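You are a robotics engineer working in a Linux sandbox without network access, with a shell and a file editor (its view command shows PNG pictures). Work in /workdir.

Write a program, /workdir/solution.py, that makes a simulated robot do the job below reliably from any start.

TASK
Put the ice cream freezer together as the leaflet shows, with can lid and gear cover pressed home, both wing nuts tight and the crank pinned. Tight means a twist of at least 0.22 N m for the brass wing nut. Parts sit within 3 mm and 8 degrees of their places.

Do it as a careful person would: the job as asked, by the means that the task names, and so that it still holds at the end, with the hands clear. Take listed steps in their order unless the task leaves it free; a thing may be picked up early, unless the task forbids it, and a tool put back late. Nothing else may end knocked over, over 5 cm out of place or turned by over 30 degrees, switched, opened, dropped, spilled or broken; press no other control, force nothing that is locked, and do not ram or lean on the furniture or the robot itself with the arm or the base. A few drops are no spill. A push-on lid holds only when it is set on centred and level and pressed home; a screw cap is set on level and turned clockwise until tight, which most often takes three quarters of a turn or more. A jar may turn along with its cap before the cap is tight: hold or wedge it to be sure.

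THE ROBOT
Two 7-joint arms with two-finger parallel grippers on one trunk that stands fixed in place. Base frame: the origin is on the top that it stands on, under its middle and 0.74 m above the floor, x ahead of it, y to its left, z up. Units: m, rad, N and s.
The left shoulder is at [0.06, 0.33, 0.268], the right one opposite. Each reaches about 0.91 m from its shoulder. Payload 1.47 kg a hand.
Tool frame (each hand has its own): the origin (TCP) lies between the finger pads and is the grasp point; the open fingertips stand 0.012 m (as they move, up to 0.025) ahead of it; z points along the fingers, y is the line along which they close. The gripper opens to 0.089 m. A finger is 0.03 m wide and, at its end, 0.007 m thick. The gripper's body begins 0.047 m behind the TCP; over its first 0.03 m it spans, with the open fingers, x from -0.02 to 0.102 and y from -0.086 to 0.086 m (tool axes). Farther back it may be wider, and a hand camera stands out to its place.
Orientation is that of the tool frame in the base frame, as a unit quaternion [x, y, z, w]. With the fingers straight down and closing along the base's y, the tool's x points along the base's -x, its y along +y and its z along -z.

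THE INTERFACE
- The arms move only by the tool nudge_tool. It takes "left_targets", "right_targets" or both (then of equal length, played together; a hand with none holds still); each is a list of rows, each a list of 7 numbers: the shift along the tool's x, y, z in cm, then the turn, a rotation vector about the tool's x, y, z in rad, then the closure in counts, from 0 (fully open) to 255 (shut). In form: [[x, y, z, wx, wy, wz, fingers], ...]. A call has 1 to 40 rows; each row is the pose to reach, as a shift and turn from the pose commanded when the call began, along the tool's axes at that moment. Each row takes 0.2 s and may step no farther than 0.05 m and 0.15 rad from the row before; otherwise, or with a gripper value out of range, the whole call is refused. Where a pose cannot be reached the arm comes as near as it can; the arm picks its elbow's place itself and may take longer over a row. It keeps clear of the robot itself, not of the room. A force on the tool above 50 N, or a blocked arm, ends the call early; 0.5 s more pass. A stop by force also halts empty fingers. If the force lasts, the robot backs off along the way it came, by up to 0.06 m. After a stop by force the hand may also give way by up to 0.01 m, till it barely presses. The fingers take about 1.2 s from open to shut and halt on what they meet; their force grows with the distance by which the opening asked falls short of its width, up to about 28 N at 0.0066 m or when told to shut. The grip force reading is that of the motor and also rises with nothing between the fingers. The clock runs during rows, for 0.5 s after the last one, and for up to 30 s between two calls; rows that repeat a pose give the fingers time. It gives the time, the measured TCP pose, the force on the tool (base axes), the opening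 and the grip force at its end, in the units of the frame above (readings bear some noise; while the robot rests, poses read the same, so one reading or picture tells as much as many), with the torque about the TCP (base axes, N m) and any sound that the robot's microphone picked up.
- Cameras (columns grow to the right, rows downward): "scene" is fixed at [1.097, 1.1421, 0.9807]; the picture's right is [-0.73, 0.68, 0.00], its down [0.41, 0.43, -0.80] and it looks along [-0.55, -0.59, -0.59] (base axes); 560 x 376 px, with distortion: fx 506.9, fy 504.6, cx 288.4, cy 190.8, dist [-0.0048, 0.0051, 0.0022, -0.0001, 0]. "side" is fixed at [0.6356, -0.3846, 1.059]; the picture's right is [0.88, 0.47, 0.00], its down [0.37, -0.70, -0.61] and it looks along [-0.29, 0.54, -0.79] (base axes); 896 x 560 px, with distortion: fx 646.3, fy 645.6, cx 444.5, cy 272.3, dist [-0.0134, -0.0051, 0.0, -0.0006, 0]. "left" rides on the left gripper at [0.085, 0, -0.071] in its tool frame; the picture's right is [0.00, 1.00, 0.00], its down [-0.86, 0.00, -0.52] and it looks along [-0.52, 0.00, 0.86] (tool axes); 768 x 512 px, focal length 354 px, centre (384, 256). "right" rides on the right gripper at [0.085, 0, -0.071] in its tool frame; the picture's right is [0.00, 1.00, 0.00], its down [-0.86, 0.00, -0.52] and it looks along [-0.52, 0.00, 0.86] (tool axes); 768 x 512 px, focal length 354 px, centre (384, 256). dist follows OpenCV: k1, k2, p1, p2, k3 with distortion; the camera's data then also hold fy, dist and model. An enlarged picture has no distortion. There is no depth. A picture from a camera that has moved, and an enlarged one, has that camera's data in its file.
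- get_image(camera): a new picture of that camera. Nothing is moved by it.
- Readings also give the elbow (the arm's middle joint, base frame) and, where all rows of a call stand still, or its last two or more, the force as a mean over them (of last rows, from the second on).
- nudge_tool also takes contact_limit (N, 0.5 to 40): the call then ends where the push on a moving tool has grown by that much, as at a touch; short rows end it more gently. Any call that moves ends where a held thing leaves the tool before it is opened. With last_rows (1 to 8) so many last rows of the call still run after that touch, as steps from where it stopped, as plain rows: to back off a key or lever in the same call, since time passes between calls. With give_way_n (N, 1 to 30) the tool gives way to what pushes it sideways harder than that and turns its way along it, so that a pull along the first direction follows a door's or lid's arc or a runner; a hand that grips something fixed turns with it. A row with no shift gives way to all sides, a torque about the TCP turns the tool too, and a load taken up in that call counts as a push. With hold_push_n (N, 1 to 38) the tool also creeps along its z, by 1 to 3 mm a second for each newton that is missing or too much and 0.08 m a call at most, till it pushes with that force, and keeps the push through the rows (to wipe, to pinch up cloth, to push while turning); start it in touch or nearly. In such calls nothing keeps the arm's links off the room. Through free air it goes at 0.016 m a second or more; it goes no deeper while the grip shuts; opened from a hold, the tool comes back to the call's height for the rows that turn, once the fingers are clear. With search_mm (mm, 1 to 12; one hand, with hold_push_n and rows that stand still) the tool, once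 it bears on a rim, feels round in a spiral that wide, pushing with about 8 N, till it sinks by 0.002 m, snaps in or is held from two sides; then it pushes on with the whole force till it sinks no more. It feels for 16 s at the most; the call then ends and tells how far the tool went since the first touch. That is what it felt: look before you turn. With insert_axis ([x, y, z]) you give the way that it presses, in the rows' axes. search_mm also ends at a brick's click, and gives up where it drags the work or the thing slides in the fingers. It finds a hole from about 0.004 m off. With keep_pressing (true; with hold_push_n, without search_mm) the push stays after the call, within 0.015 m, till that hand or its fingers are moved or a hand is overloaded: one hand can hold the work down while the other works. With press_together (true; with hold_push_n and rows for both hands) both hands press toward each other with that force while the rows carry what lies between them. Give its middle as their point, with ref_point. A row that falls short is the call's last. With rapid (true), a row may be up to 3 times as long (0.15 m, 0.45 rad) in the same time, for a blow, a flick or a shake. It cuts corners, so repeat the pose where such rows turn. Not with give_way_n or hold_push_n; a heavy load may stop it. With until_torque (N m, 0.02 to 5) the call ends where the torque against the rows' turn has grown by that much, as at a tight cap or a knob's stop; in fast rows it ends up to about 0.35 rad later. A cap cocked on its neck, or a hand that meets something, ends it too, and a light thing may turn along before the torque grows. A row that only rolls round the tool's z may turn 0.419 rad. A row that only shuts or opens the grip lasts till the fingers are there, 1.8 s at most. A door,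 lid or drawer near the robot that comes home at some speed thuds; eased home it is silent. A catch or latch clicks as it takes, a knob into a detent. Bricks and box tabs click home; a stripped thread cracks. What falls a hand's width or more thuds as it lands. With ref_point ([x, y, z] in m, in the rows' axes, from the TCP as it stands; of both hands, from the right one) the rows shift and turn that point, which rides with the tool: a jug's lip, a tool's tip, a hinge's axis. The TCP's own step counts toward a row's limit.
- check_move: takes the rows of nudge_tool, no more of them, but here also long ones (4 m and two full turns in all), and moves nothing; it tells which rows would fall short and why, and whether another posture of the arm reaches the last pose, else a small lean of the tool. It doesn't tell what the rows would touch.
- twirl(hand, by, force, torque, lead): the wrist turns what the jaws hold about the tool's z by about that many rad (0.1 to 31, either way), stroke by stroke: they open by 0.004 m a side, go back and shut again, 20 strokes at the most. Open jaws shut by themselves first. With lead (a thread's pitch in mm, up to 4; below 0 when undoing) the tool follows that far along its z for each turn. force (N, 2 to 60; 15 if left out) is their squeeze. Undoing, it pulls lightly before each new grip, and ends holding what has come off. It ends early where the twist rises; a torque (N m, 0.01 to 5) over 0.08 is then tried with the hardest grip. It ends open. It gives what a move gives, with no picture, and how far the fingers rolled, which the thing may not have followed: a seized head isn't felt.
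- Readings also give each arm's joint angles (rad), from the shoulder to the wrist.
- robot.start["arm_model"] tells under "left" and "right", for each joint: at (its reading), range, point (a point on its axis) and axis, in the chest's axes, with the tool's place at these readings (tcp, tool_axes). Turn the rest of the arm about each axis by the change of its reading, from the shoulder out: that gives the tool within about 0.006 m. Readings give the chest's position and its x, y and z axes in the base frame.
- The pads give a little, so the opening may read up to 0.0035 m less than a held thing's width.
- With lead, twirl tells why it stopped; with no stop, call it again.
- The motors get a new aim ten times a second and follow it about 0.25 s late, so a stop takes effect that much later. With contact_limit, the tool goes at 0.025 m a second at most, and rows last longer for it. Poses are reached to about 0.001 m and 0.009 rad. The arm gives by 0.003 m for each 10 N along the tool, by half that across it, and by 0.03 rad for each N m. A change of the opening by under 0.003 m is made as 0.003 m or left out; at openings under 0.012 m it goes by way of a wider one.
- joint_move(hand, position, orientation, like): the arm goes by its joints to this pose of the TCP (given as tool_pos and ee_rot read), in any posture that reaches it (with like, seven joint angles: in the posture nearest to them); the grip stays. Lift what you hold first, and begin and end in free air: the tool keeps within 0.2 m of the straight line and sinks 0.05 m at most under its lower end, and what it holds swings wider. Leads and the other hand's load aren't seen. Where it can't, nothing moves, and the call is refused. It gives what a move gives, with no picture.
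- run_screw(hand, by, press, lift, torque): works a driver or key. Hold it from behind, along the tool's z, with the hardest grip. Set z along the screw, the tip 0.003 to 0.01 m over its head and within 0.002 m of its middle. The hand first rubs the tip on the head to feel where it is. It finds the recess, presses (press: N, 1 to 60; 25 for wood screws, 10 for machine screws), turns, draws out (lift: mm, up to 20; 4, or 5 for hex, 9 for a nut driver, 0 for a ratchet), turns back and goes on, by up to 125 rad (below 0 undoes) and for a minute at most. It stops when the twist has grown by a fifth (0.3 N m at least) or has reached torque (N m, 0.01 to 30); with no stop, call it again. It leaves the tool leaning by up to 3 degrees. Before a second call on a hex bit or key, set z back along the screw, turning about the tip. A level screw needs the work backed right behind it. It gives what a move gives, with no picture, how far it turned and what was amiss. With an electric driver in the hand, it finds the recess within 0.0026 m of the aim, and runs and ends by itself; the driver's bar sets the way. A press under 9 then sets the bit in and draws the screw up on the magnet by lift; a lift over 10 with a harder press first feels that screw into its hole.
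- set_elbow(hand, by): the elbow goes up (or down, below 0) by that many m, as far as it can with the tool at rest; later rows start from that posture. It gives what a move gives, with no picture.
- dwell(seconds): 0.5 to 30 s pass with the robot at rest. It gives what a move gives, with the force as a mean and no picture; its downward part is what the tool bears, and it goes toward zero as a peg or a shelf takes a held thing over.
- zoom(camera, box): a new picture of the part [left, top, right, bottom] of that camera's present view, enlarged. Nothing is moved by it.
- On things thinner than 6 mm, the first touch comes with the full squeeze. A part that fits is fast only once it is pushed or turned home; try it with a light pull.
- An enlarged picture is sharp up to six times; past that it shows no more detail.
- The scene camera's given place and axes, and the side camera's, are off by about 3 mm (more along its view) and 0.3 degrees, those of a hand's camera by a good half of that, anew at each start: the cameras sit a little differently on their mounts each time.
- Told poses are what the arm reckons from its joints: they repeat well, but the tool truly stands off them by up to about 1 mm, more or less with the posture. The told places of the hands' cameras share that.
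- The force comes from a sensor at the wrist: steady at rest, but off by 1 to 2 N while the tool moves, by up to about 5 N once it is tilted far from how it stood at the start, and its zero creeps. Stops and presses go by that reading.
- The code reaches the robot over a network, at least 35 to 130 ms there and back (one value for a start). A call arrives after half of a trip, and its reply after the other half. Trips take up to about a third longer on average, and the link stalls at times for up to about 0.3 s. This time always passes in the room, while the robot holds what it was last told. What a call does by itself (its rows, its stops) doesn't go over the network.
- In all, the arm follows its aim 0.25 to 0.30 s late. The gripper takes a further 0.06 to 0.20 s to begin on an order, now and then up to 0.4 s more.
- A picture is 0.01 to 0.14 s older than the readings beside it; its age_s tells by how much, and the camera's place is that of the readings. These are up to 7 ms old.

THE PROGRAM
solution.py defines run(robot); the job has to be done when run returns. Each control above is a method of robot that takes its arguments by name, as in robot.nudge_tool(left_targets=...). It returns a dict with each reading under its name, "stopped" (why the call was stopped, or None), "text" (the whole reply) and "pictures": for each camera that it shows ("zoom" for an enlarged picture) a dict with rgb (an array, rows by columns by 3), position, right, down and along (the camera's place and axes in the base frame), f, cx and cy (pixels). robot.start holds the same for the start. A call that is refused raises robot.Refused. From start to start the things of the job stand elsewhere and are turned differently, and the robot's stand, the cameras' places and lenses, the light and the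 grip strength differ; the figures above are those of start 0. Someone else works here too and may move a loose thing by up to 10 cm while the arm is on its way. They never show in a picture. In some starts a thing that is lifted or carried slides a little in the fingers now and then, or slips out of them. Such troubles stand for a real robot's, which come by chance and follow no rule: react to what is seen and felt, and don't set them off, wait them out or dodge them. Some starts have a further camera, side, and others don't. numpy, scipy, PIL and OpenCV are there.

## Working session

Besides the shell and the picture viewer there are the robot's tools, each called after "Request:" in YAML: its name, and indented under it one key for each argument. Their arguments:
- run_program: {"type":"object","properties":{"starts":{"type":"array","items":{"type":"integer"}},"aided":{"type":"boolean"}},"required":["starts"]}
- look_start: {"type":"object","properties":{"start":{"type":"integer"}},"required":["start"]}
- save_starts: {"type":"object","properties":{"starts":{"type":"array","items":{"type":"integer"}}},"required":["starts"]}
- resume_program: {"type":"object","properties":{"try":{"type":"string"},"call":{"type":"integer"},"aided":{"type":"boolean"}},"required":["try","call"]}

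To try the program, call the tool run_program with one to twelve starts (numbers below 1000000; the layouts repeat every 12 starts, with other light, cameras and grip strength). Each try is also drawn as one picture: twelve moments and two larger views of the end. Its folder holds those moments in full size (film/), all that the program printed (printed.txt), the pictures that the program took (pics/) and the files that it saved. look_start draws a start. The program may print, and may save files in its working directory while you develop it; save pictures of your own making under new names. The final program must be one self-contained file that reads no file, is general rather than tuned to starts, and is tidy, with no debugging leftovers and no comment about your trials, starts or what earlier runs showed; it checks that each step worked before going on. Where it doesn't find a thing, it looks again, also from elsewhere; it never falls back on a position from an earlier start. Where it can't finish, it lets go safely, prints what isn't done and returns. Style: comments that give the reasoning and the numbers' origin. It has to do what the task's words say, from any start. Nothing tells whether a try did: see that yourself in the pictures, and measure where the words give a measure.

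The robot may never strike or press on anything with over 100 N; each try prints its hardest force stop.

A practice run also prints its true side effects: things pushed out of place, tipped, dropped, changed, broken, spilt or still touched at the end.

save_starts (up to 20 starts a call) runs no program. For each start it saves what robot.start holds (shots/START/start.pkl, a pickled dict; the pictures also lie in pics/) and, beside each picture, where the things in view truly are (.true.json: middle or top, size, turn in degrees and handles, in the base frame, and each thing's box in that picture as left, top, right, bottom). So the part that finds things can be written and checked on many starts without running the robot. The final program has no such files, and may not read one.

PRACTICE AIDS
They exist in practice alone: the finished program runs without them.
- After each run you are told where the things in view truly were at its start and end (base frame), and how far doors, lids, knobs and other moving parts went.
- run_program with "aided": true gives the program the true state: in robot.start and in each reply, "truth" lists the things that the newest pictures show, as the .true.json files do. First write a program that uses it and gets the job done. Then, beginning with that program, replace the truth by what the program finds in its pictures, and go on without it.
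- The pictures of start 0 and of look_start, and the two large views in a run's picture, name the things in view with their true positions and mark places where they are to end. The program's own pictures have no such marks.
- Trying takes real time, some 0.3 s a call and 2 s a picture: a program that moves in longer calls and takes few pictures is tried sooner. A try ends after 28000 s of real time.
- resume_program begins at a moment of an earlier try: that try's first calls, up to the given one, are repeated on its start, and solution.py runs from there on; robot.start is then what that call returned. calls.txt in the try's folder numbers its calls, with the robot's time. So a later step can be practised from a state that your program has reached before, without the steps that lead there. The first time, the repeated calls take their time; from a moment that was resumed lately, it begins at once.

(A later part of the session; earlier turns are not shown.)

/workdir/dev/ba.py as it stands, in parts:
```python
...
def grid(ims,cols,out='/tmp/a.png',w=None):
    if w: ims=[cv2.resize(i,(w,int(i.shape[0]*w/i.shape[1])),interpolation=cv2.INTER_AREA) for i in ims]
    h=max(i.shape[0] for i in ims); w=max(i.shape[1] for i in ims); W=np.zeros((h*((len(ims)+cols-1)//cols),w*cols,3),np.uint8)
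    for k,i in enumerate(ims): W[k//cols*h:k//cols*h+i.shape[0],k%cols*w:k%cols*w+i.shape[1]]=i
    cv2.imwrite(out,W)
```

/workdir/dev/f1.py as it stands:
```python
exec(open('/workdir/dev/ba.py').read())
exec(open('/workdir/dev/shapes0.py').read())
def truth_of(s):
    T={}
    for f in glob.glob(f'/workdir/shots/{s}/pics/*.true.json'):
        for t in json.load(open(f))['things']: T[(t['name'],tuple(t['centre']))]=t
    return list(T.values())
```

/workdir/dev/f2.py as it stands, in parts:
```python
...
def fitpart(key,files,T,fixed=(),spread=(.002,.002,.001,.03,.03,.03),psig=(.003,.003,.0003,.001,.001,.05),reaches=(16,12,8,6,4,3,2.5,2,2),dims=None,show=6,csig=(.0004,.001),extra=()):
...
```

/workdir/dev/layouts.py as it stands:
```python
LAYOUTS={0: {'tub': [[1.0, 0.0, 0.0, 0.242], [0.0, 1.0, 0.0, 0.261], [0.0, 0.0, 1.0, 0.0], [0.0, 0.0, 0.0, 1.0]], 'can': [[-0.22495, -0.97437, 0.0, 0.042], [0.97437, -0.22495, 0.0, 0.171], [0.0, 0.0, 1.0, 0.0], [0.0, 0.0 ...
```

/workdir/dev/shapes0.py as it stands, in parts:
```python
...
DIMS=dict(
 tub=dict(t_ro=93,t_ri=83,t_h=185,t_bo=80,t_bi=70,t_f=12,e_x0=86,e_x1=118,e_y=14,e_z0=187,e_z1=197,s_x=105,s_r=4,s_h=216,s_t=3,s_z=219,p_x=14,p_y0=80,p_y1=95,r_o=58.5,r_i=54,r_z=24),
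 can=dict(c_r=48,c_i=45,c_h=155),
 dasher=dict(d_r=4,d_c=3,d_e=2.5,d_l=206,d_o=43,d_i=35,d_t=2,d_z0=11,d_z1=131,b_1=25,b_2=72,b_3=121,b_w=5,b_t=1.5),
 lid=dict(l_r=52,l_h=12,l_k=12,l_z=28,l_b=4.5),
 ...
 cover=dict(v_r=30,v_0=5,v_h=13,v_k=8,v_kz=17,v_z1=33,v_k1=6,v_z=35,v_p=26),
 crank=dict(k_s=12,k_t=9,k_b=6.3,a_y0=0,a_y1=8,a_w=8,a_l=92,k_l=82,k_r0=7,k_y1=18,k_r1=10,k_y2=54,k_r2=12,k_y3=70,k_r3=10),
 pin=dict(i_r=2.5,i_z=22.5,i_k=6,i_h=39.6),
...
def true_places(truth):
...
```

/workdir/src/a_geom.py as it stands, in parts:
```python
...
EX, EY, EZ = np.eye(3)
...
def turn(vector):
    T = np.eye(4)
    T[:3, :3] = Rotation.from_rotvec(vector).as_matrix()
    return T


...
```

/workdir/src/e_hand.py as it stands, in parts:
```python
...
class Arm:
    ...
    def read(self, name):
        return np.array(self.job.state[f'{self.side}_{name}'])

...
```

View /tmp/a.png

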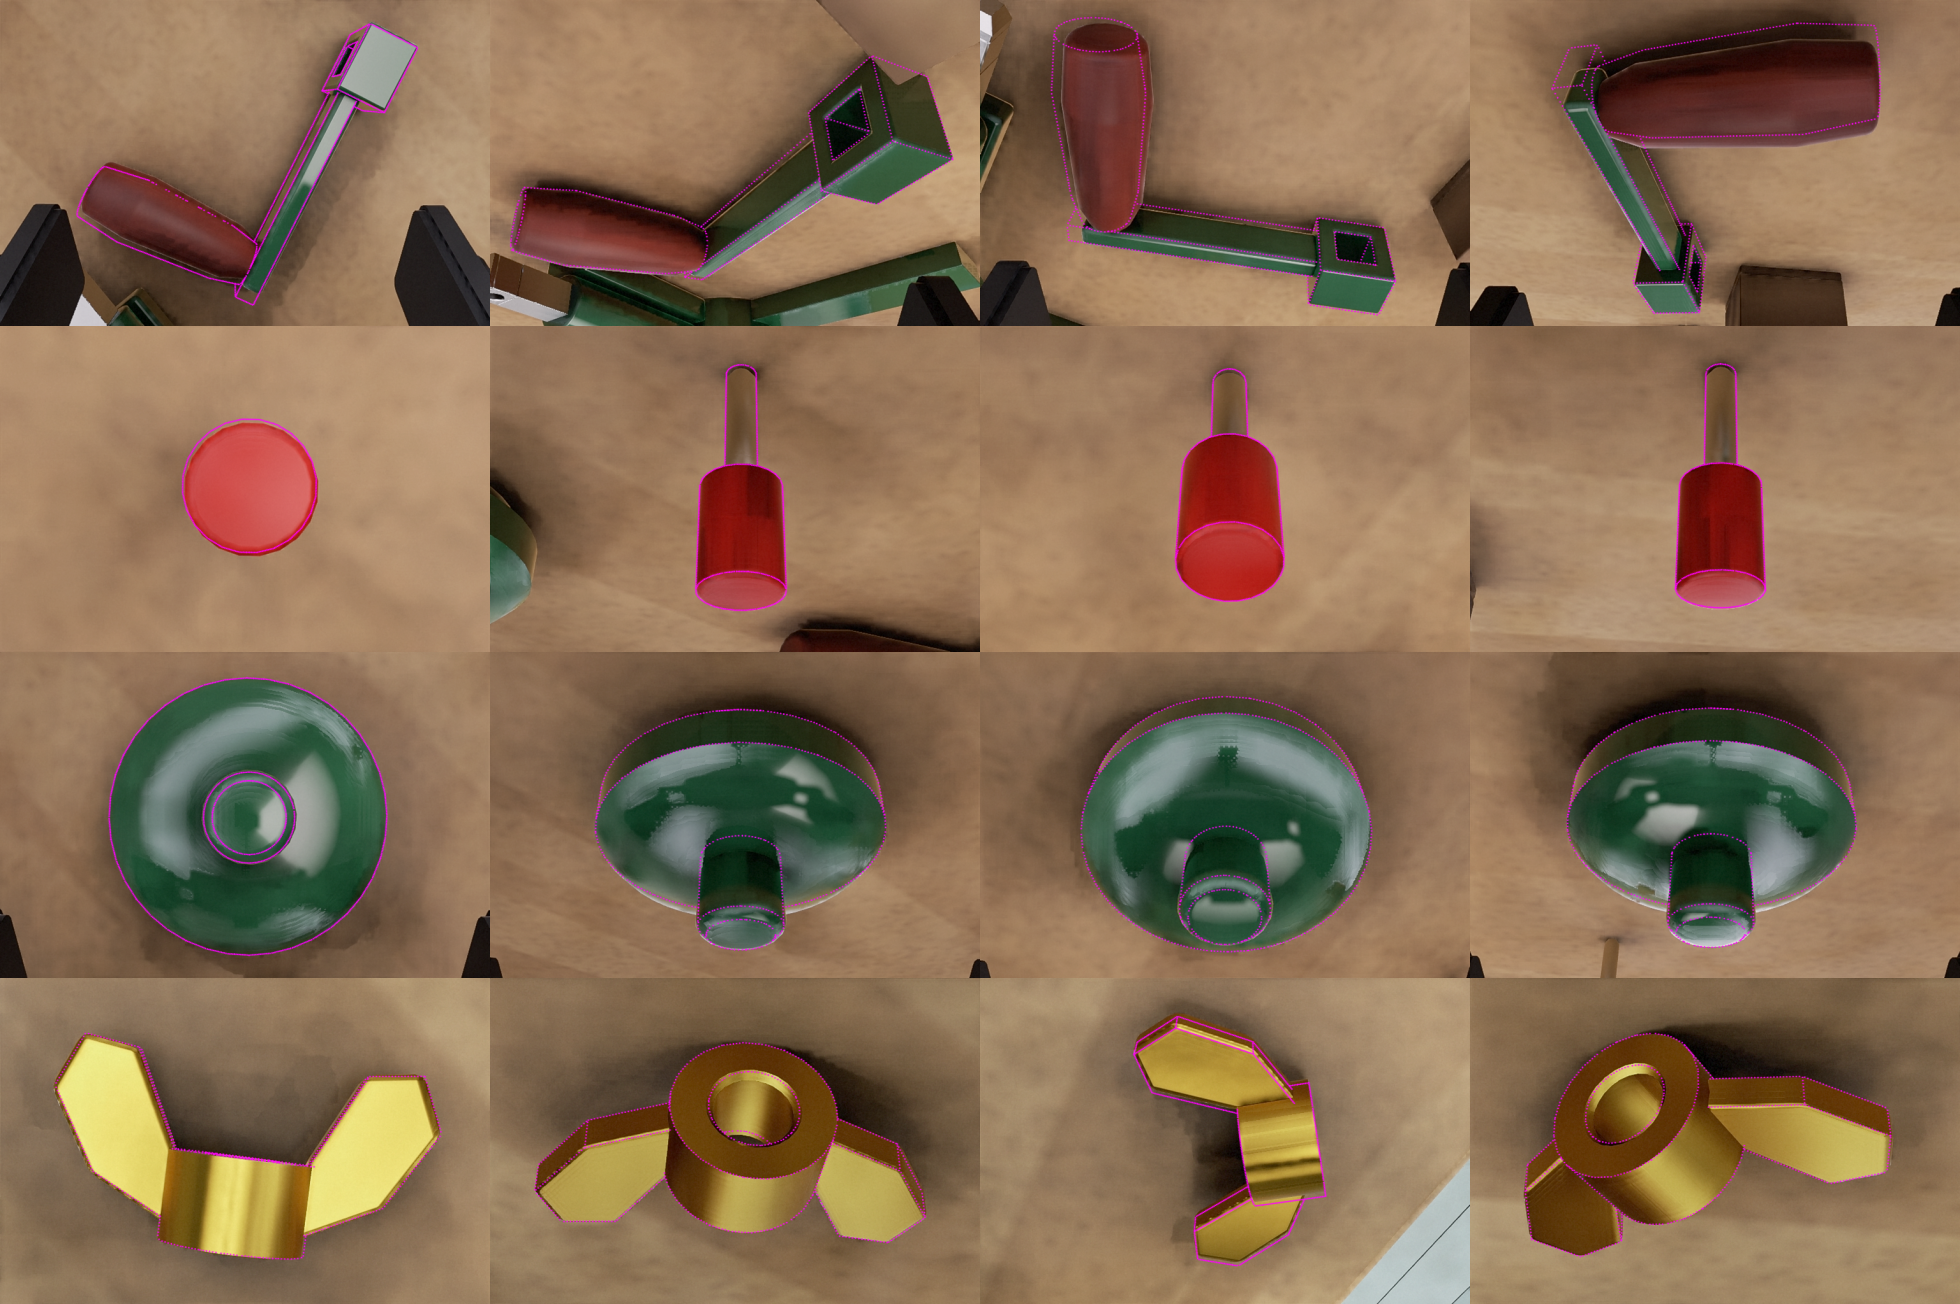

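```bash
cd /workdir; python3 - <<'EOF'
p='dev/shapes0.py'; s=open(p).read()
s=s.replace("k_s=12,k_t=9,k_b=6.3,a_y0=0,a_y1=8,a_w=8,a_l=92,k_l=82,k_r0=7,k_y1=18,k_r1=10,k_y2=54,k_r2=12,k_y3=70,k_r3=10","k_s=11.85,k_t=8.8,k_b=6.25,a_y0=0,a_y1=8,a_w=7.5,a_l=88,k_l=80,k_r0=7,k_y1=18,k_r1=10,k_y2=53,k_r2=12,k_y3=69,k_r3=10")
open(p,'w').write(s)
EOF
cat > /tmp/t.py <<'EOF'
exec(open('/workdir/dev/f2.py').read())
P=true_places(truth_of(6)); P={**{k:np.array(T) for k,T in LAYOUTS[6].items()},'crank':P['crank']}; R='runs/008_start6/'
ims=[]
C=P['crank'].copy(); C[:3,3]=.6094,.1968,.0125; C=C@turn(-EZ*.05)
print(C[2])
for k,n,T,kw in (('crank','crank',C,dict(psig=(.003,.003,.002,.03,.03,.1),spread=(.001,.001,.001,.01,.01,.02))),('gear','gear',None,dict(spread=(.002,.002,.0003,.001,.001,.001))),('lid','lid',None,dict(spread=(.002,.002,.0003,.001,.001,.001))),('dasher','dasher',None,dict(psig=(.003,.003,.002,.02,.02,.1),spread=(.002,.002,.001,.01,.01,.02)))):
    fs=sorted(glob.glob(R+n.replace(' ','')+'_?.png'))+sorted(glob.glob(R+n+'_?_?.png'))
    ims+=fitpart(k,fs,P[n] if T is None else T,show=4,**kw)[0]
grid(ims,4,w=490)
EOF
python3 /tmp/t.py
```

```text
[-0.999 -0.05   0.     0.013]
crank fit 0.3100620124024805 [0.609 0.196 0.013] [ 0.332  1.54  -0.383]
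k_s=11.84(0.03) k_t=8.66(0.02) k_b=6.34(0.04) a_y0=-0.26(0.04) a_y1=6.49(0.07) a_w=7.05(0.04) a_l=87.68(0.18) k_l=80.01(0.14) k_r0=6.55(0.14) k_y1=16.74(0.57) k_r1=10.01(0.08) k_y2=52.53(0.83) k_r2=11.84(0.07) k_y3=68.41(0.16) k_r3=10.15(0.12)
inliers [0.83 0.5  0.6  0.55 0.57 0.53 0.58 0.37 0.46] rms 0.73
pose [609.41  196.533  13.406] [-0.999  0.006  0.032]
cams [[-0.11  0.25 -0.01 -0.19 -0.15  0.43]
 [-0.1  -0.37  0.06  0.25  0.04 -0.19]
 [ 0.11 -0.04 -0.02  0.05  0.1  -0.14]
 [-0.23 -0.18 -0.03  0.11 -0.29  0.18]
 [-0.04  0.01  0.14  0.04  0.   -0.29]
 [ 0.12 -0.02  0.12 -0.25 -0.22  0.39]]
gear fit 0.22407407407407406 [0.7   0.127 0.   ] [ 0.    -0.     2.059]
g_r=22.68(0.04) g_h=5.97(0.05) g_k=10.05(0.02) g_kz=6.06(0.07) g_z=26.08(0.07) g_b=4.82(0.02)
inliers [0.57 0.76 0.76 0.8  0.76 0.78] rms 0.49
pose [700.98  126.81    0.379] [0. 0. 1.]
cams [[ 0.03  0.16  0.01 -0.12  0.08 -0.  ]
 [-0.38 -0.25  0.34  0.24 -0.35  0.01]
 [ 0.16  0.28 -0.13 -0.09  0.2   0.07]
 [ 0.25  0.05 -0.17  0.1   0.2   0.01]
 [-0.1   0.28 -0.1  -0.03 -0.04  0.03]
 [ 0.   -0.5  -0.06  0.48 -0.16 -0.25]]
lid fit 0.31275480489225393 [ 0.133 -0.072  0.   ] [ 0.001 -0.    -1.815]
l_r=52.31(0.07) l_h=11.97(0.07) l_k=14.04(0.03) l_z=28.09(0.08) l_b=5.05(0.04)
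inliers [0.87 0.91 0.91 0.91 0.96 0.96] rms 0.41
pose [133.487 -71.608   0.338] [-0.  0.  1.]
cams [[ 0.12  0.06 -0.32 -0.21  0.24 -0.  ]
 [-0.06 -0.07  0.21  0.19  0.01  0.09]
 [ 0.16  0.08  0.13 -0.33  0.27  0.1 ]
 [ 0.01  0.1  -0.12 -0.06  0.07  0.04]
 [-0.07 -0.06  0.21 -0.16  0.03  0.08]
 [ 0.16  0.19  0.02 -0.03  0.29  0.22]]
dasher fit 0.329205069124424 [ 0.348 -0.121  0.032] [ 1.696  0.082 -1.143]
d_r=4.34(0.03) d_c=2.51(0.43) d_e=2.98(0.21) d_l=206.02(0.57) d_o=42.86(0.07) d_i=33.47(0.05) d_t=1.78(0.04) d_z0=11.61(0.52) d_z1=131.41(0.54) b_1=24.54(0.50) b_2=72.75(0.51) b_3=121.05(0.51) b_w=5.32(0.03) b_t=1.18(0.03)
inliers [0.82 0.77 0.79 0.84 0.92 0.9  0.56 0.53 0.5  0.64 0.57 0.96] rms 0.67
pose [ 347.915 -121.695   31.857] [-0.709  0.705  0.   ]
cams [[ 0.21 -0.06  0.01  0.02  0.27  0.07]
 [ 0.05  0.    0.05 -0.17  0.01  0.07]
 [-0.08 -0.38 -0.02  0.44  0.03 -0.18]
 [-0.01 -0.    0.08  0.06 -0.05  0.03]
 [-0.18  0.06 -0.09 -0.13 -0.17  0.05]
 [ 0.06  0.04  0.07 -0.14  0.14  0.  ]]
```

View /tmp/a.png

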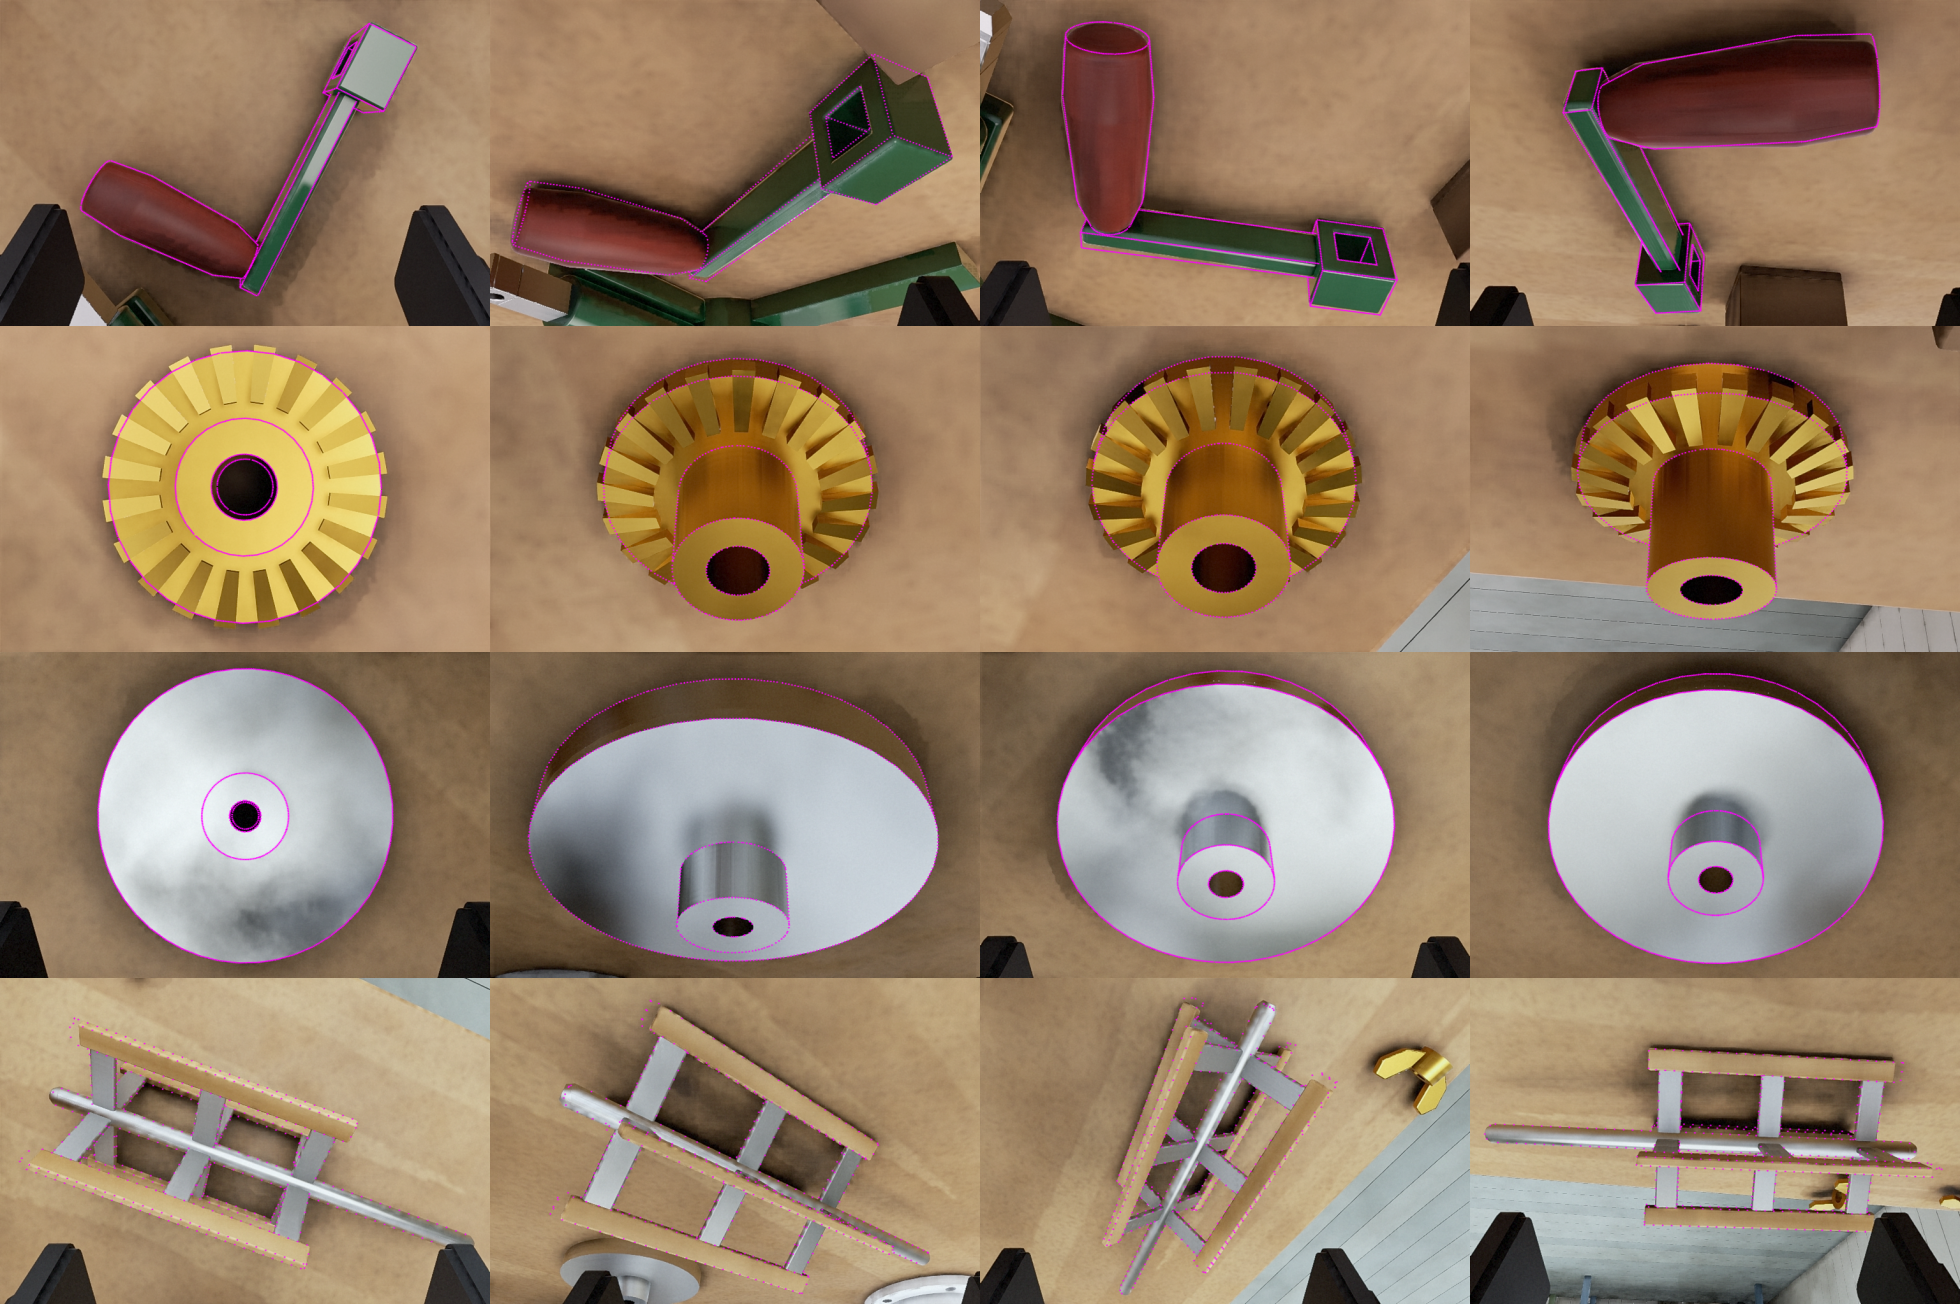

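```bash
cd /workdir; python3 - <<'EOF'
p='dev/shapes0.py'; s=open(p).read()
s=s.replace("k_s=11.85,k_t=8.8,k_b=6.25,a_y0=0,a_y1=8,a_w=7.5,a_l=88,k_l=80,k_r0=7,k_y1=18,k_r1=10,k_y2=53,k_r2=12,k_y3=69,k_r3=10","k_s=11.85,k_t=8.8,k_b=6.25,a_y0=0,a_y1=7,a_w=7.5,a_l=87.5,k_l=80,k_r0=7,k_y1=17,k_r1=10,k_y2=53,k_r2=12,k_y3=68.5,k_r3=10")
s=s.replace("d_r=4,d_c=3,d_e=2.5,d_l=206,d_o=43,d_i=35,d_t=2,d_z0=11,d_z1=131,b_1=25,b_2=72,b_3=121,b_w=5,b_t=1.5","d_r=4.2,d_c=2.5,d_e=2.8,d_l=206,d_o=42.9,d_i=33.5,d_t=1.8,d_z0=15,d_z1=131,b_1=24.5,b_2=72.7,b_3=121,b_w=5.3,b_t=1.2")
open(p,'w').write(s)
EOF
cat > /tmp/t.py <<'EOF'
exec(open('/workdir/dev/f2.py').read())
P=true_places(truth_of(6)); P={**{k:np.array(T) for k,T in LAYOUTS[6].items()},'crank':P['crank']}; R='runs/008_start6/'
ims=[]
C=P['crank'].copy(); C[:3,3]=.6094,.1968,.0132; C=C@turn(EZ*.04)
print(C[2])
for k,n,T,kw in (('crank','crank',C,dict(psig=(.003,.003,.002,.03,.03,.1),spread=(.0005,.0005,.0005,.005,.005,.01))),('dasher','dasher',None,dict(psig=(.003,.003,.002,.02,.02,.1),spread=(.002,.002,.001,.01,.01,.02))),('tub','tub',None,dict(spread=(.002,.002,.0003,.001,.001,.01)))):
    fs=sorted(glob.glob(R+n.replace(' ','')+'_?.png'))+sorted(glob.glob(R+n+'_?_?.png'))
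    if k=='crank': fs=fs[:6]
    o=fitpart(k,fs,P[n] if T is None else T,show=20,**kw)[0]
    ims+=o[:4] if k=='crank' else [o[i] for i in (0,1,3,5,6,8,11,12)] if k=='tub' else []
grid(ims,3,w=650)
EOF
python3 /tmp/t.py
```

```text
[-0.999  0.04   0.     0.013]
crank fit 0.29279576999339063 [0.61  0.196 0.012] [ 0.383  1.522 -0.328]
k_s=11.87(0.04) k_t=8.63(0.04) k_b=6.39(0.07) a_y0=-0.71(0.07) a_y1=5.72(0.07) a_w=6.63(0.05) a_l=87.49(0.17) k_l=80.11(0.14) k_r0=6.66(0.13) k_y1=15.84(0.59) k_r1=9.96(0.07) k_y2=52.04(0.62) k_r2=11.76(0.05) k_y3=67.95(0.16) k_r3=9.65(0.09)
inliers [0.88 0.62 0.74 0.74 0.75 0.76] rms 0.71
pose [609.733 196.8    13.48 ] [-0.998  0.045  0.042]
cams [[-0.08  0.33 -0.2  -0.29 -0.13  0.33]
 [-0.1  -0.3   0.05  0.17 -0.01 -0.08]
 [ 0.16  0.05 -0.29 -0.05  0.35  0.11]
 [-0.3  -0.09  0.23  0.39  0.06 -0.17]
 [-0.11  0.15  0.05 -0.2  -0.04 -0.02]
 [ 0.09 -0.02  0.13  0.27 -0.08  0.18]]
dasher fit 0.49319826338639655 [ 0.348 -0.122  0.032] [ 1.693  0.073 -1.141]
d_r=4.39(0.03) d_c=2.31(0.30) d_e=2.88(0.25) d_l=206.31(0.38) d_o=43.05(0.07) d_i=33.41(0.05) d_t=1.67(0.04) d_z0=15.44(0.23) d_z1=131.64(0.31) b_1=24.77(0.23) b_2=72.99(0.25) b_3=121.29(0.27) b_w=5.30(0.03) b_t=1.19(0.03)
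inliers [0.82 0.8  0.89 0.86 0.9  0.88 0.61 0.54 0.66 0.63 0.68 0.91] rms 0.65
pose [ 348.141 -121.539   31.79 ] [-0.708  0.706  0.001]
cams [[ 0.18 -0.08  0.02 -0.01  0.22  0.01]
 [ 0.04  0.01 -0.02 -0.03  0.07  0.27]
 [-0.09 -0.4   0.04  0.44  0.05 -0.22]
 [ 0.04  0.01  0.12  0.15 -0.01 -0.01]
 [-0.17  0.08 -0.07 -0.15 -0.17  0.04]
 [ 0.09  0.12  0.02 -0.17  0.15  0.01]]
tub fit 0.2024749868351764 [0.389 0.038 0.   ] [ 0.     0.    -0.887]
t_ro=93.57(0.12) t_ri=83.05(0.11) t_h=186.71(0.34) t_bo=81.18(0.27) t_bi=71.94(0.27) t_f=11.90(1.13) e_x0=85.98(0.12) e_x1=117.70(0.14) e_y=13.75(0.05) e_z0=188.91(0.33) e_z1=198.06(0.32) s_x=105.54(0.14) s_r=3.75(0.07) s_h=215.86(1.08) s_t=3.06(0.08) s_z=219.10(0.36) p_x=14.25(0.09) p_y0=81.03(0.12) p_y1=95.44(0.13) r_o=59.33(0.35) r_i=54.96(0.30) r_z=24.48(1.27)
inliers [0.46 0.31 0.41 0.41 0.45 0.33 0.73 0.54 0.21 0.43 0.49 0.49 0.45 0.12 0.15] rms 0.75
pose [388.166  37.747   0.538] [-0. -0.  1.]
cams [[ 0.1   0.01  0.28  0.24  0.27 -0.01]
 [ 0.01 -0.02 -0.07 -0.08 -0.01 -0.02]
 [ 0.14 -0.23 -0.06  0.5   0.25 -0.09]
 [-0.13 -0.02  0.13 -0.03 -0.17 -0.01]
 [-0.1  -0.26  0.03  0.32 -0.05  0.13]
 [-0.07 -0.18  0.03  0.25 -0.18  0.03]]
```

View /tmp/a.png

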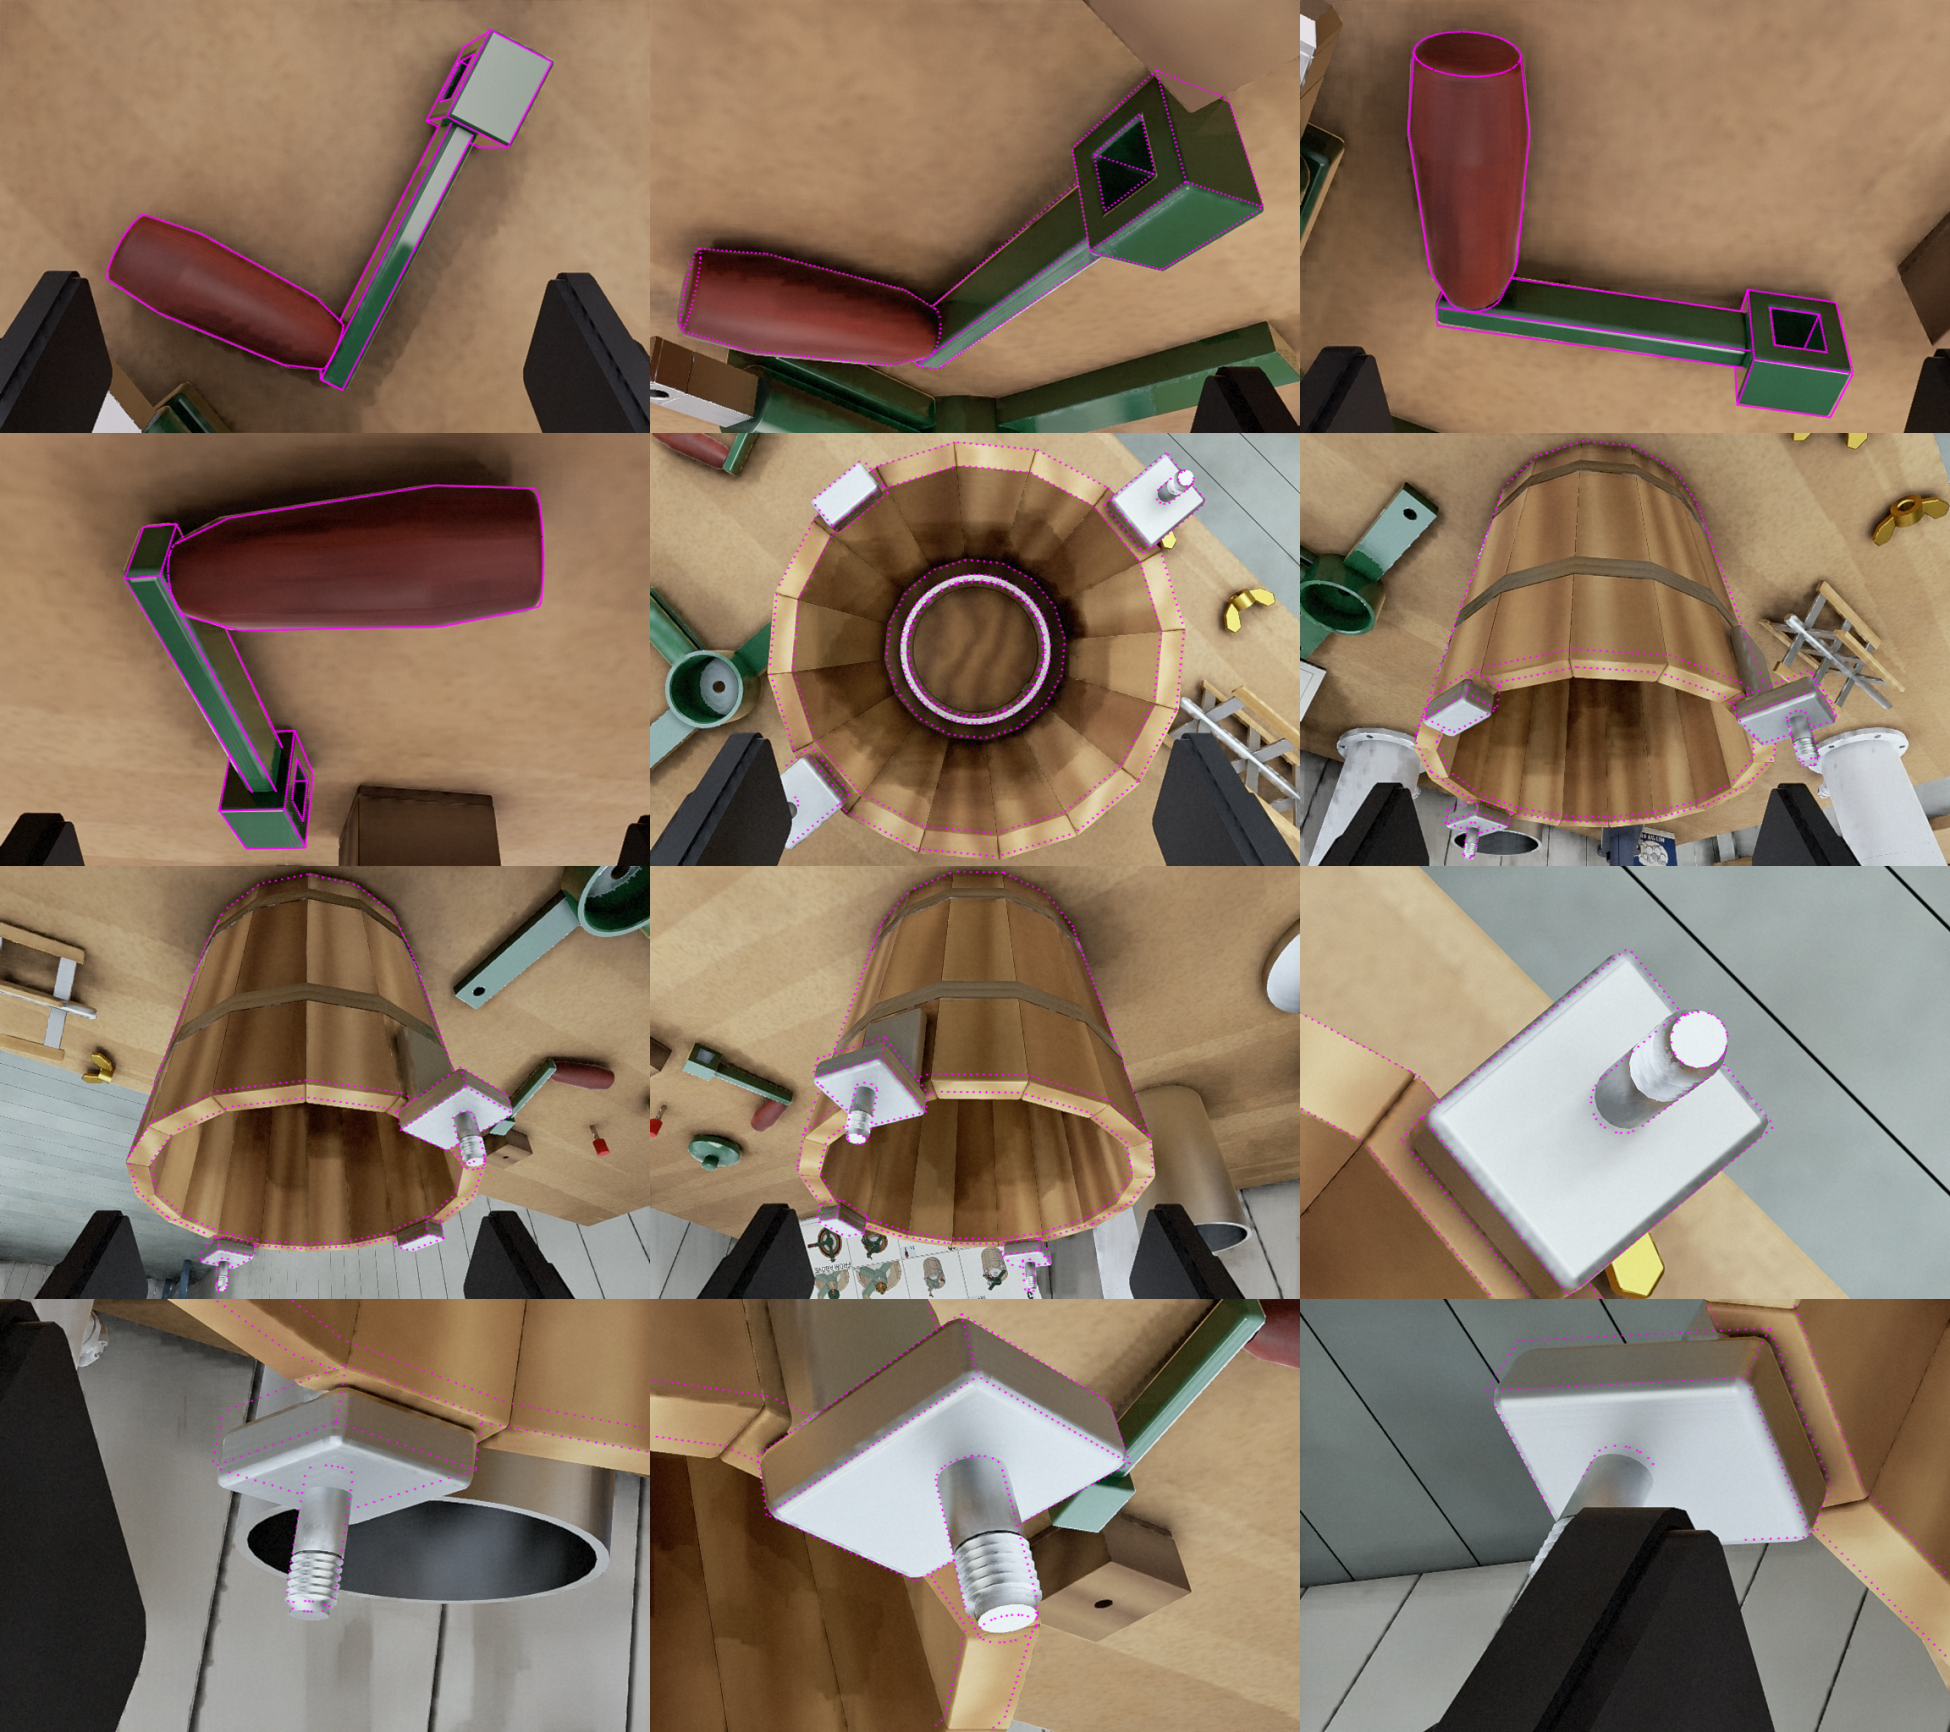

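```bash
cd /workdir; python3 - <<'EOF'
p='dev/shapes0.py'; s=open(p).read()
s=s.replace("t_ro=93,t_ri=83,t_h=185,t_bo=80,t_bi=70,t_f=12,e_x0=86,e_x1=118,e_y=14,e_z0=187,e_z1=197,s_x=105,s_r=4,s_h=216,s_t=3,s_z=219,p_x=14,p_y0=80,p_y1=95,r_o=58.5,r_i=54,r_z=24","t_ro=92,t_ri=82,t_h=190,t_bo=80,t_bi=71,t_f=12,e_x0=85.5,e_x1=117,e_y=13.7,e_z0=192,e_z1=200,s_x=105,s_r=3.8,s_h=217.5,s_t=3,s_z=219,p_x=14,p_y0=80,p_y1=94.5,r_o=59,r_i=54.5,r_z=24")
open(p,'w').write(s)
EOF
cat > /tmp/t.py <<'EOF'
exec(open('/workdir/dev/f2.py').read())
P={k:np.array(T) for k,T in LAYOUTS[6].items()}; R='runs/008_start6/'
ims=[]
o=fitpart('tub',sorted(glob.glob(R+'tub_?.png'))+sorted(glob.glob(R+'tub_?_?.png')),P['tub'],show=20,spread=(.002,.002,.0003,.001,.001,.01),csig=(.0005,.0015))[0]
ims+=[o[i] for i in (0,3,6,8,11,12)]
ims+=fitpart('can',[R+'can_0.png'],P['can'],spread=(.002,.002,.0003,.001,.001,.001),psig=(.003,.003,.0003,.001,.001,.001),fixed=('c_h',))[0]
P0={k:np.array(T) for k,T in LAYOUTS[0].items()}
o=fitpart('frame',sorted(glob.glob('runs/006_start0/frame*.png')),P0['frame'],spread=(.002,.002,.0003,.001,.001,.01),csig=(.0012,.002))[0]
ims+=o[1:]
grid(ims,3,w=650)
EOF
python3 /tmp/t.py
```

```text
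tub fit 0.2740780047758026 [0.387 0.038 0.   ] [ 0.     0.001 -0.875]
t_ro=93.27(0.10) t_ri=82.70(0.09) t_h=190.14(0.32) t_bo=80.80(0.25) t_bi=72.39(0.28) t_f=13.34(1.02) e_x0=86.15(0.12) e_x1=117.81(0.13) e_y=13.67(0.05) e_z0=190.98(0.33) e_z1=199.86(0.32) s_x=106.08(0.14) s_r=3.85(0.07) s_h=217.27(0.81) s_t=3.08(0.08) s_z=219.45(0.32) p_x=13.79(0.06) p_y0=80.24(0.12) p_y1=95.65(0.12) r_o=59.74(0.29) r_i=54.89(0.27) r_z=23.81(1.13)
inliers [0.79 0.81 0.68 0.89 0.83 0.82 0.66 0.63 0.56 0.65 0.53 0.7  0.6  0.79 0.71] rms 0.64
pose [386.95   38.111   0.267] [-0.001  0.     1.   ]
cams [[-0.09  0.06  0.12 -0.8   0.26 -0.11]
 [ 0.03 -0.27  0.05  0.24  0.21  0.2 ]
 [ 0.05  0.01 -0.04  0.13  0.14 -0.02]
 [-0.02  0.07  0.1  -0.07 -0.1  -0.38]
 [ 0.11  0.13 -0.1  -0.55  0.13  0.19]
 [ 0.15  0.07  0.08 -0.51  0.38 -0.06]]
can fit 0.5323590814196242 [0.134 0.143 0.   ] [-0.    0.    0.82]
c_r=48.24(0.22) c_i=44.69(0.22)
inliers [0.9] rms 0.46
pose [133.606 143.079   0.229] [-0.  0.  1.]
cams [[ 0.   -0.05  0.03  0.39 -0.02 -0.06]]
frame fit 0.22286125089863407 [ 0.264  0.415 -0.   ] [ 0.    -0.     0.004]
f_x=117.97(0.46) f_y=12.77(0.07) f_z=9.00(0.20) f_hx=105.32(0.51) f_hr=4.25(0.35) h_o=29.73(0.08) h_i=26.72(0.08) h_z=31.35(0.19) h_f=6.31(0.46) h_b=4.45(0.23) u_r=10.62(0.07) u_z=19.36(0.29) u_y=102.50(0.55) u_w=9.86(0.11) q=5.86(0.05) q_y=135.32(0.51) q_h=127.93(0.65) q_r=2.30(0.43)
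inliers [0.36 0.16 0.1  0.79 0.56 0.71] rms 0.63
pose [264.777 415.067  -0.132] [0. 0. 1.]
cams [[-0.33  1.39 -0.15 -1.3  -0.31 -0.06]
 [-0.   -0.16 -0.    0.15  0.   -0.08]
 [-0.05 -0.19 -0.12  0.22 -0.12  0.11]
 [ 0.27  0.18 -0.16 -0.41  0.3  -0.52]
 [ 0.18 -0.1   0.21 -0.12 -0.53  0.77]
 [-0.03  0.17  0.14 -0.43  0.33 -0.5 ]]
```

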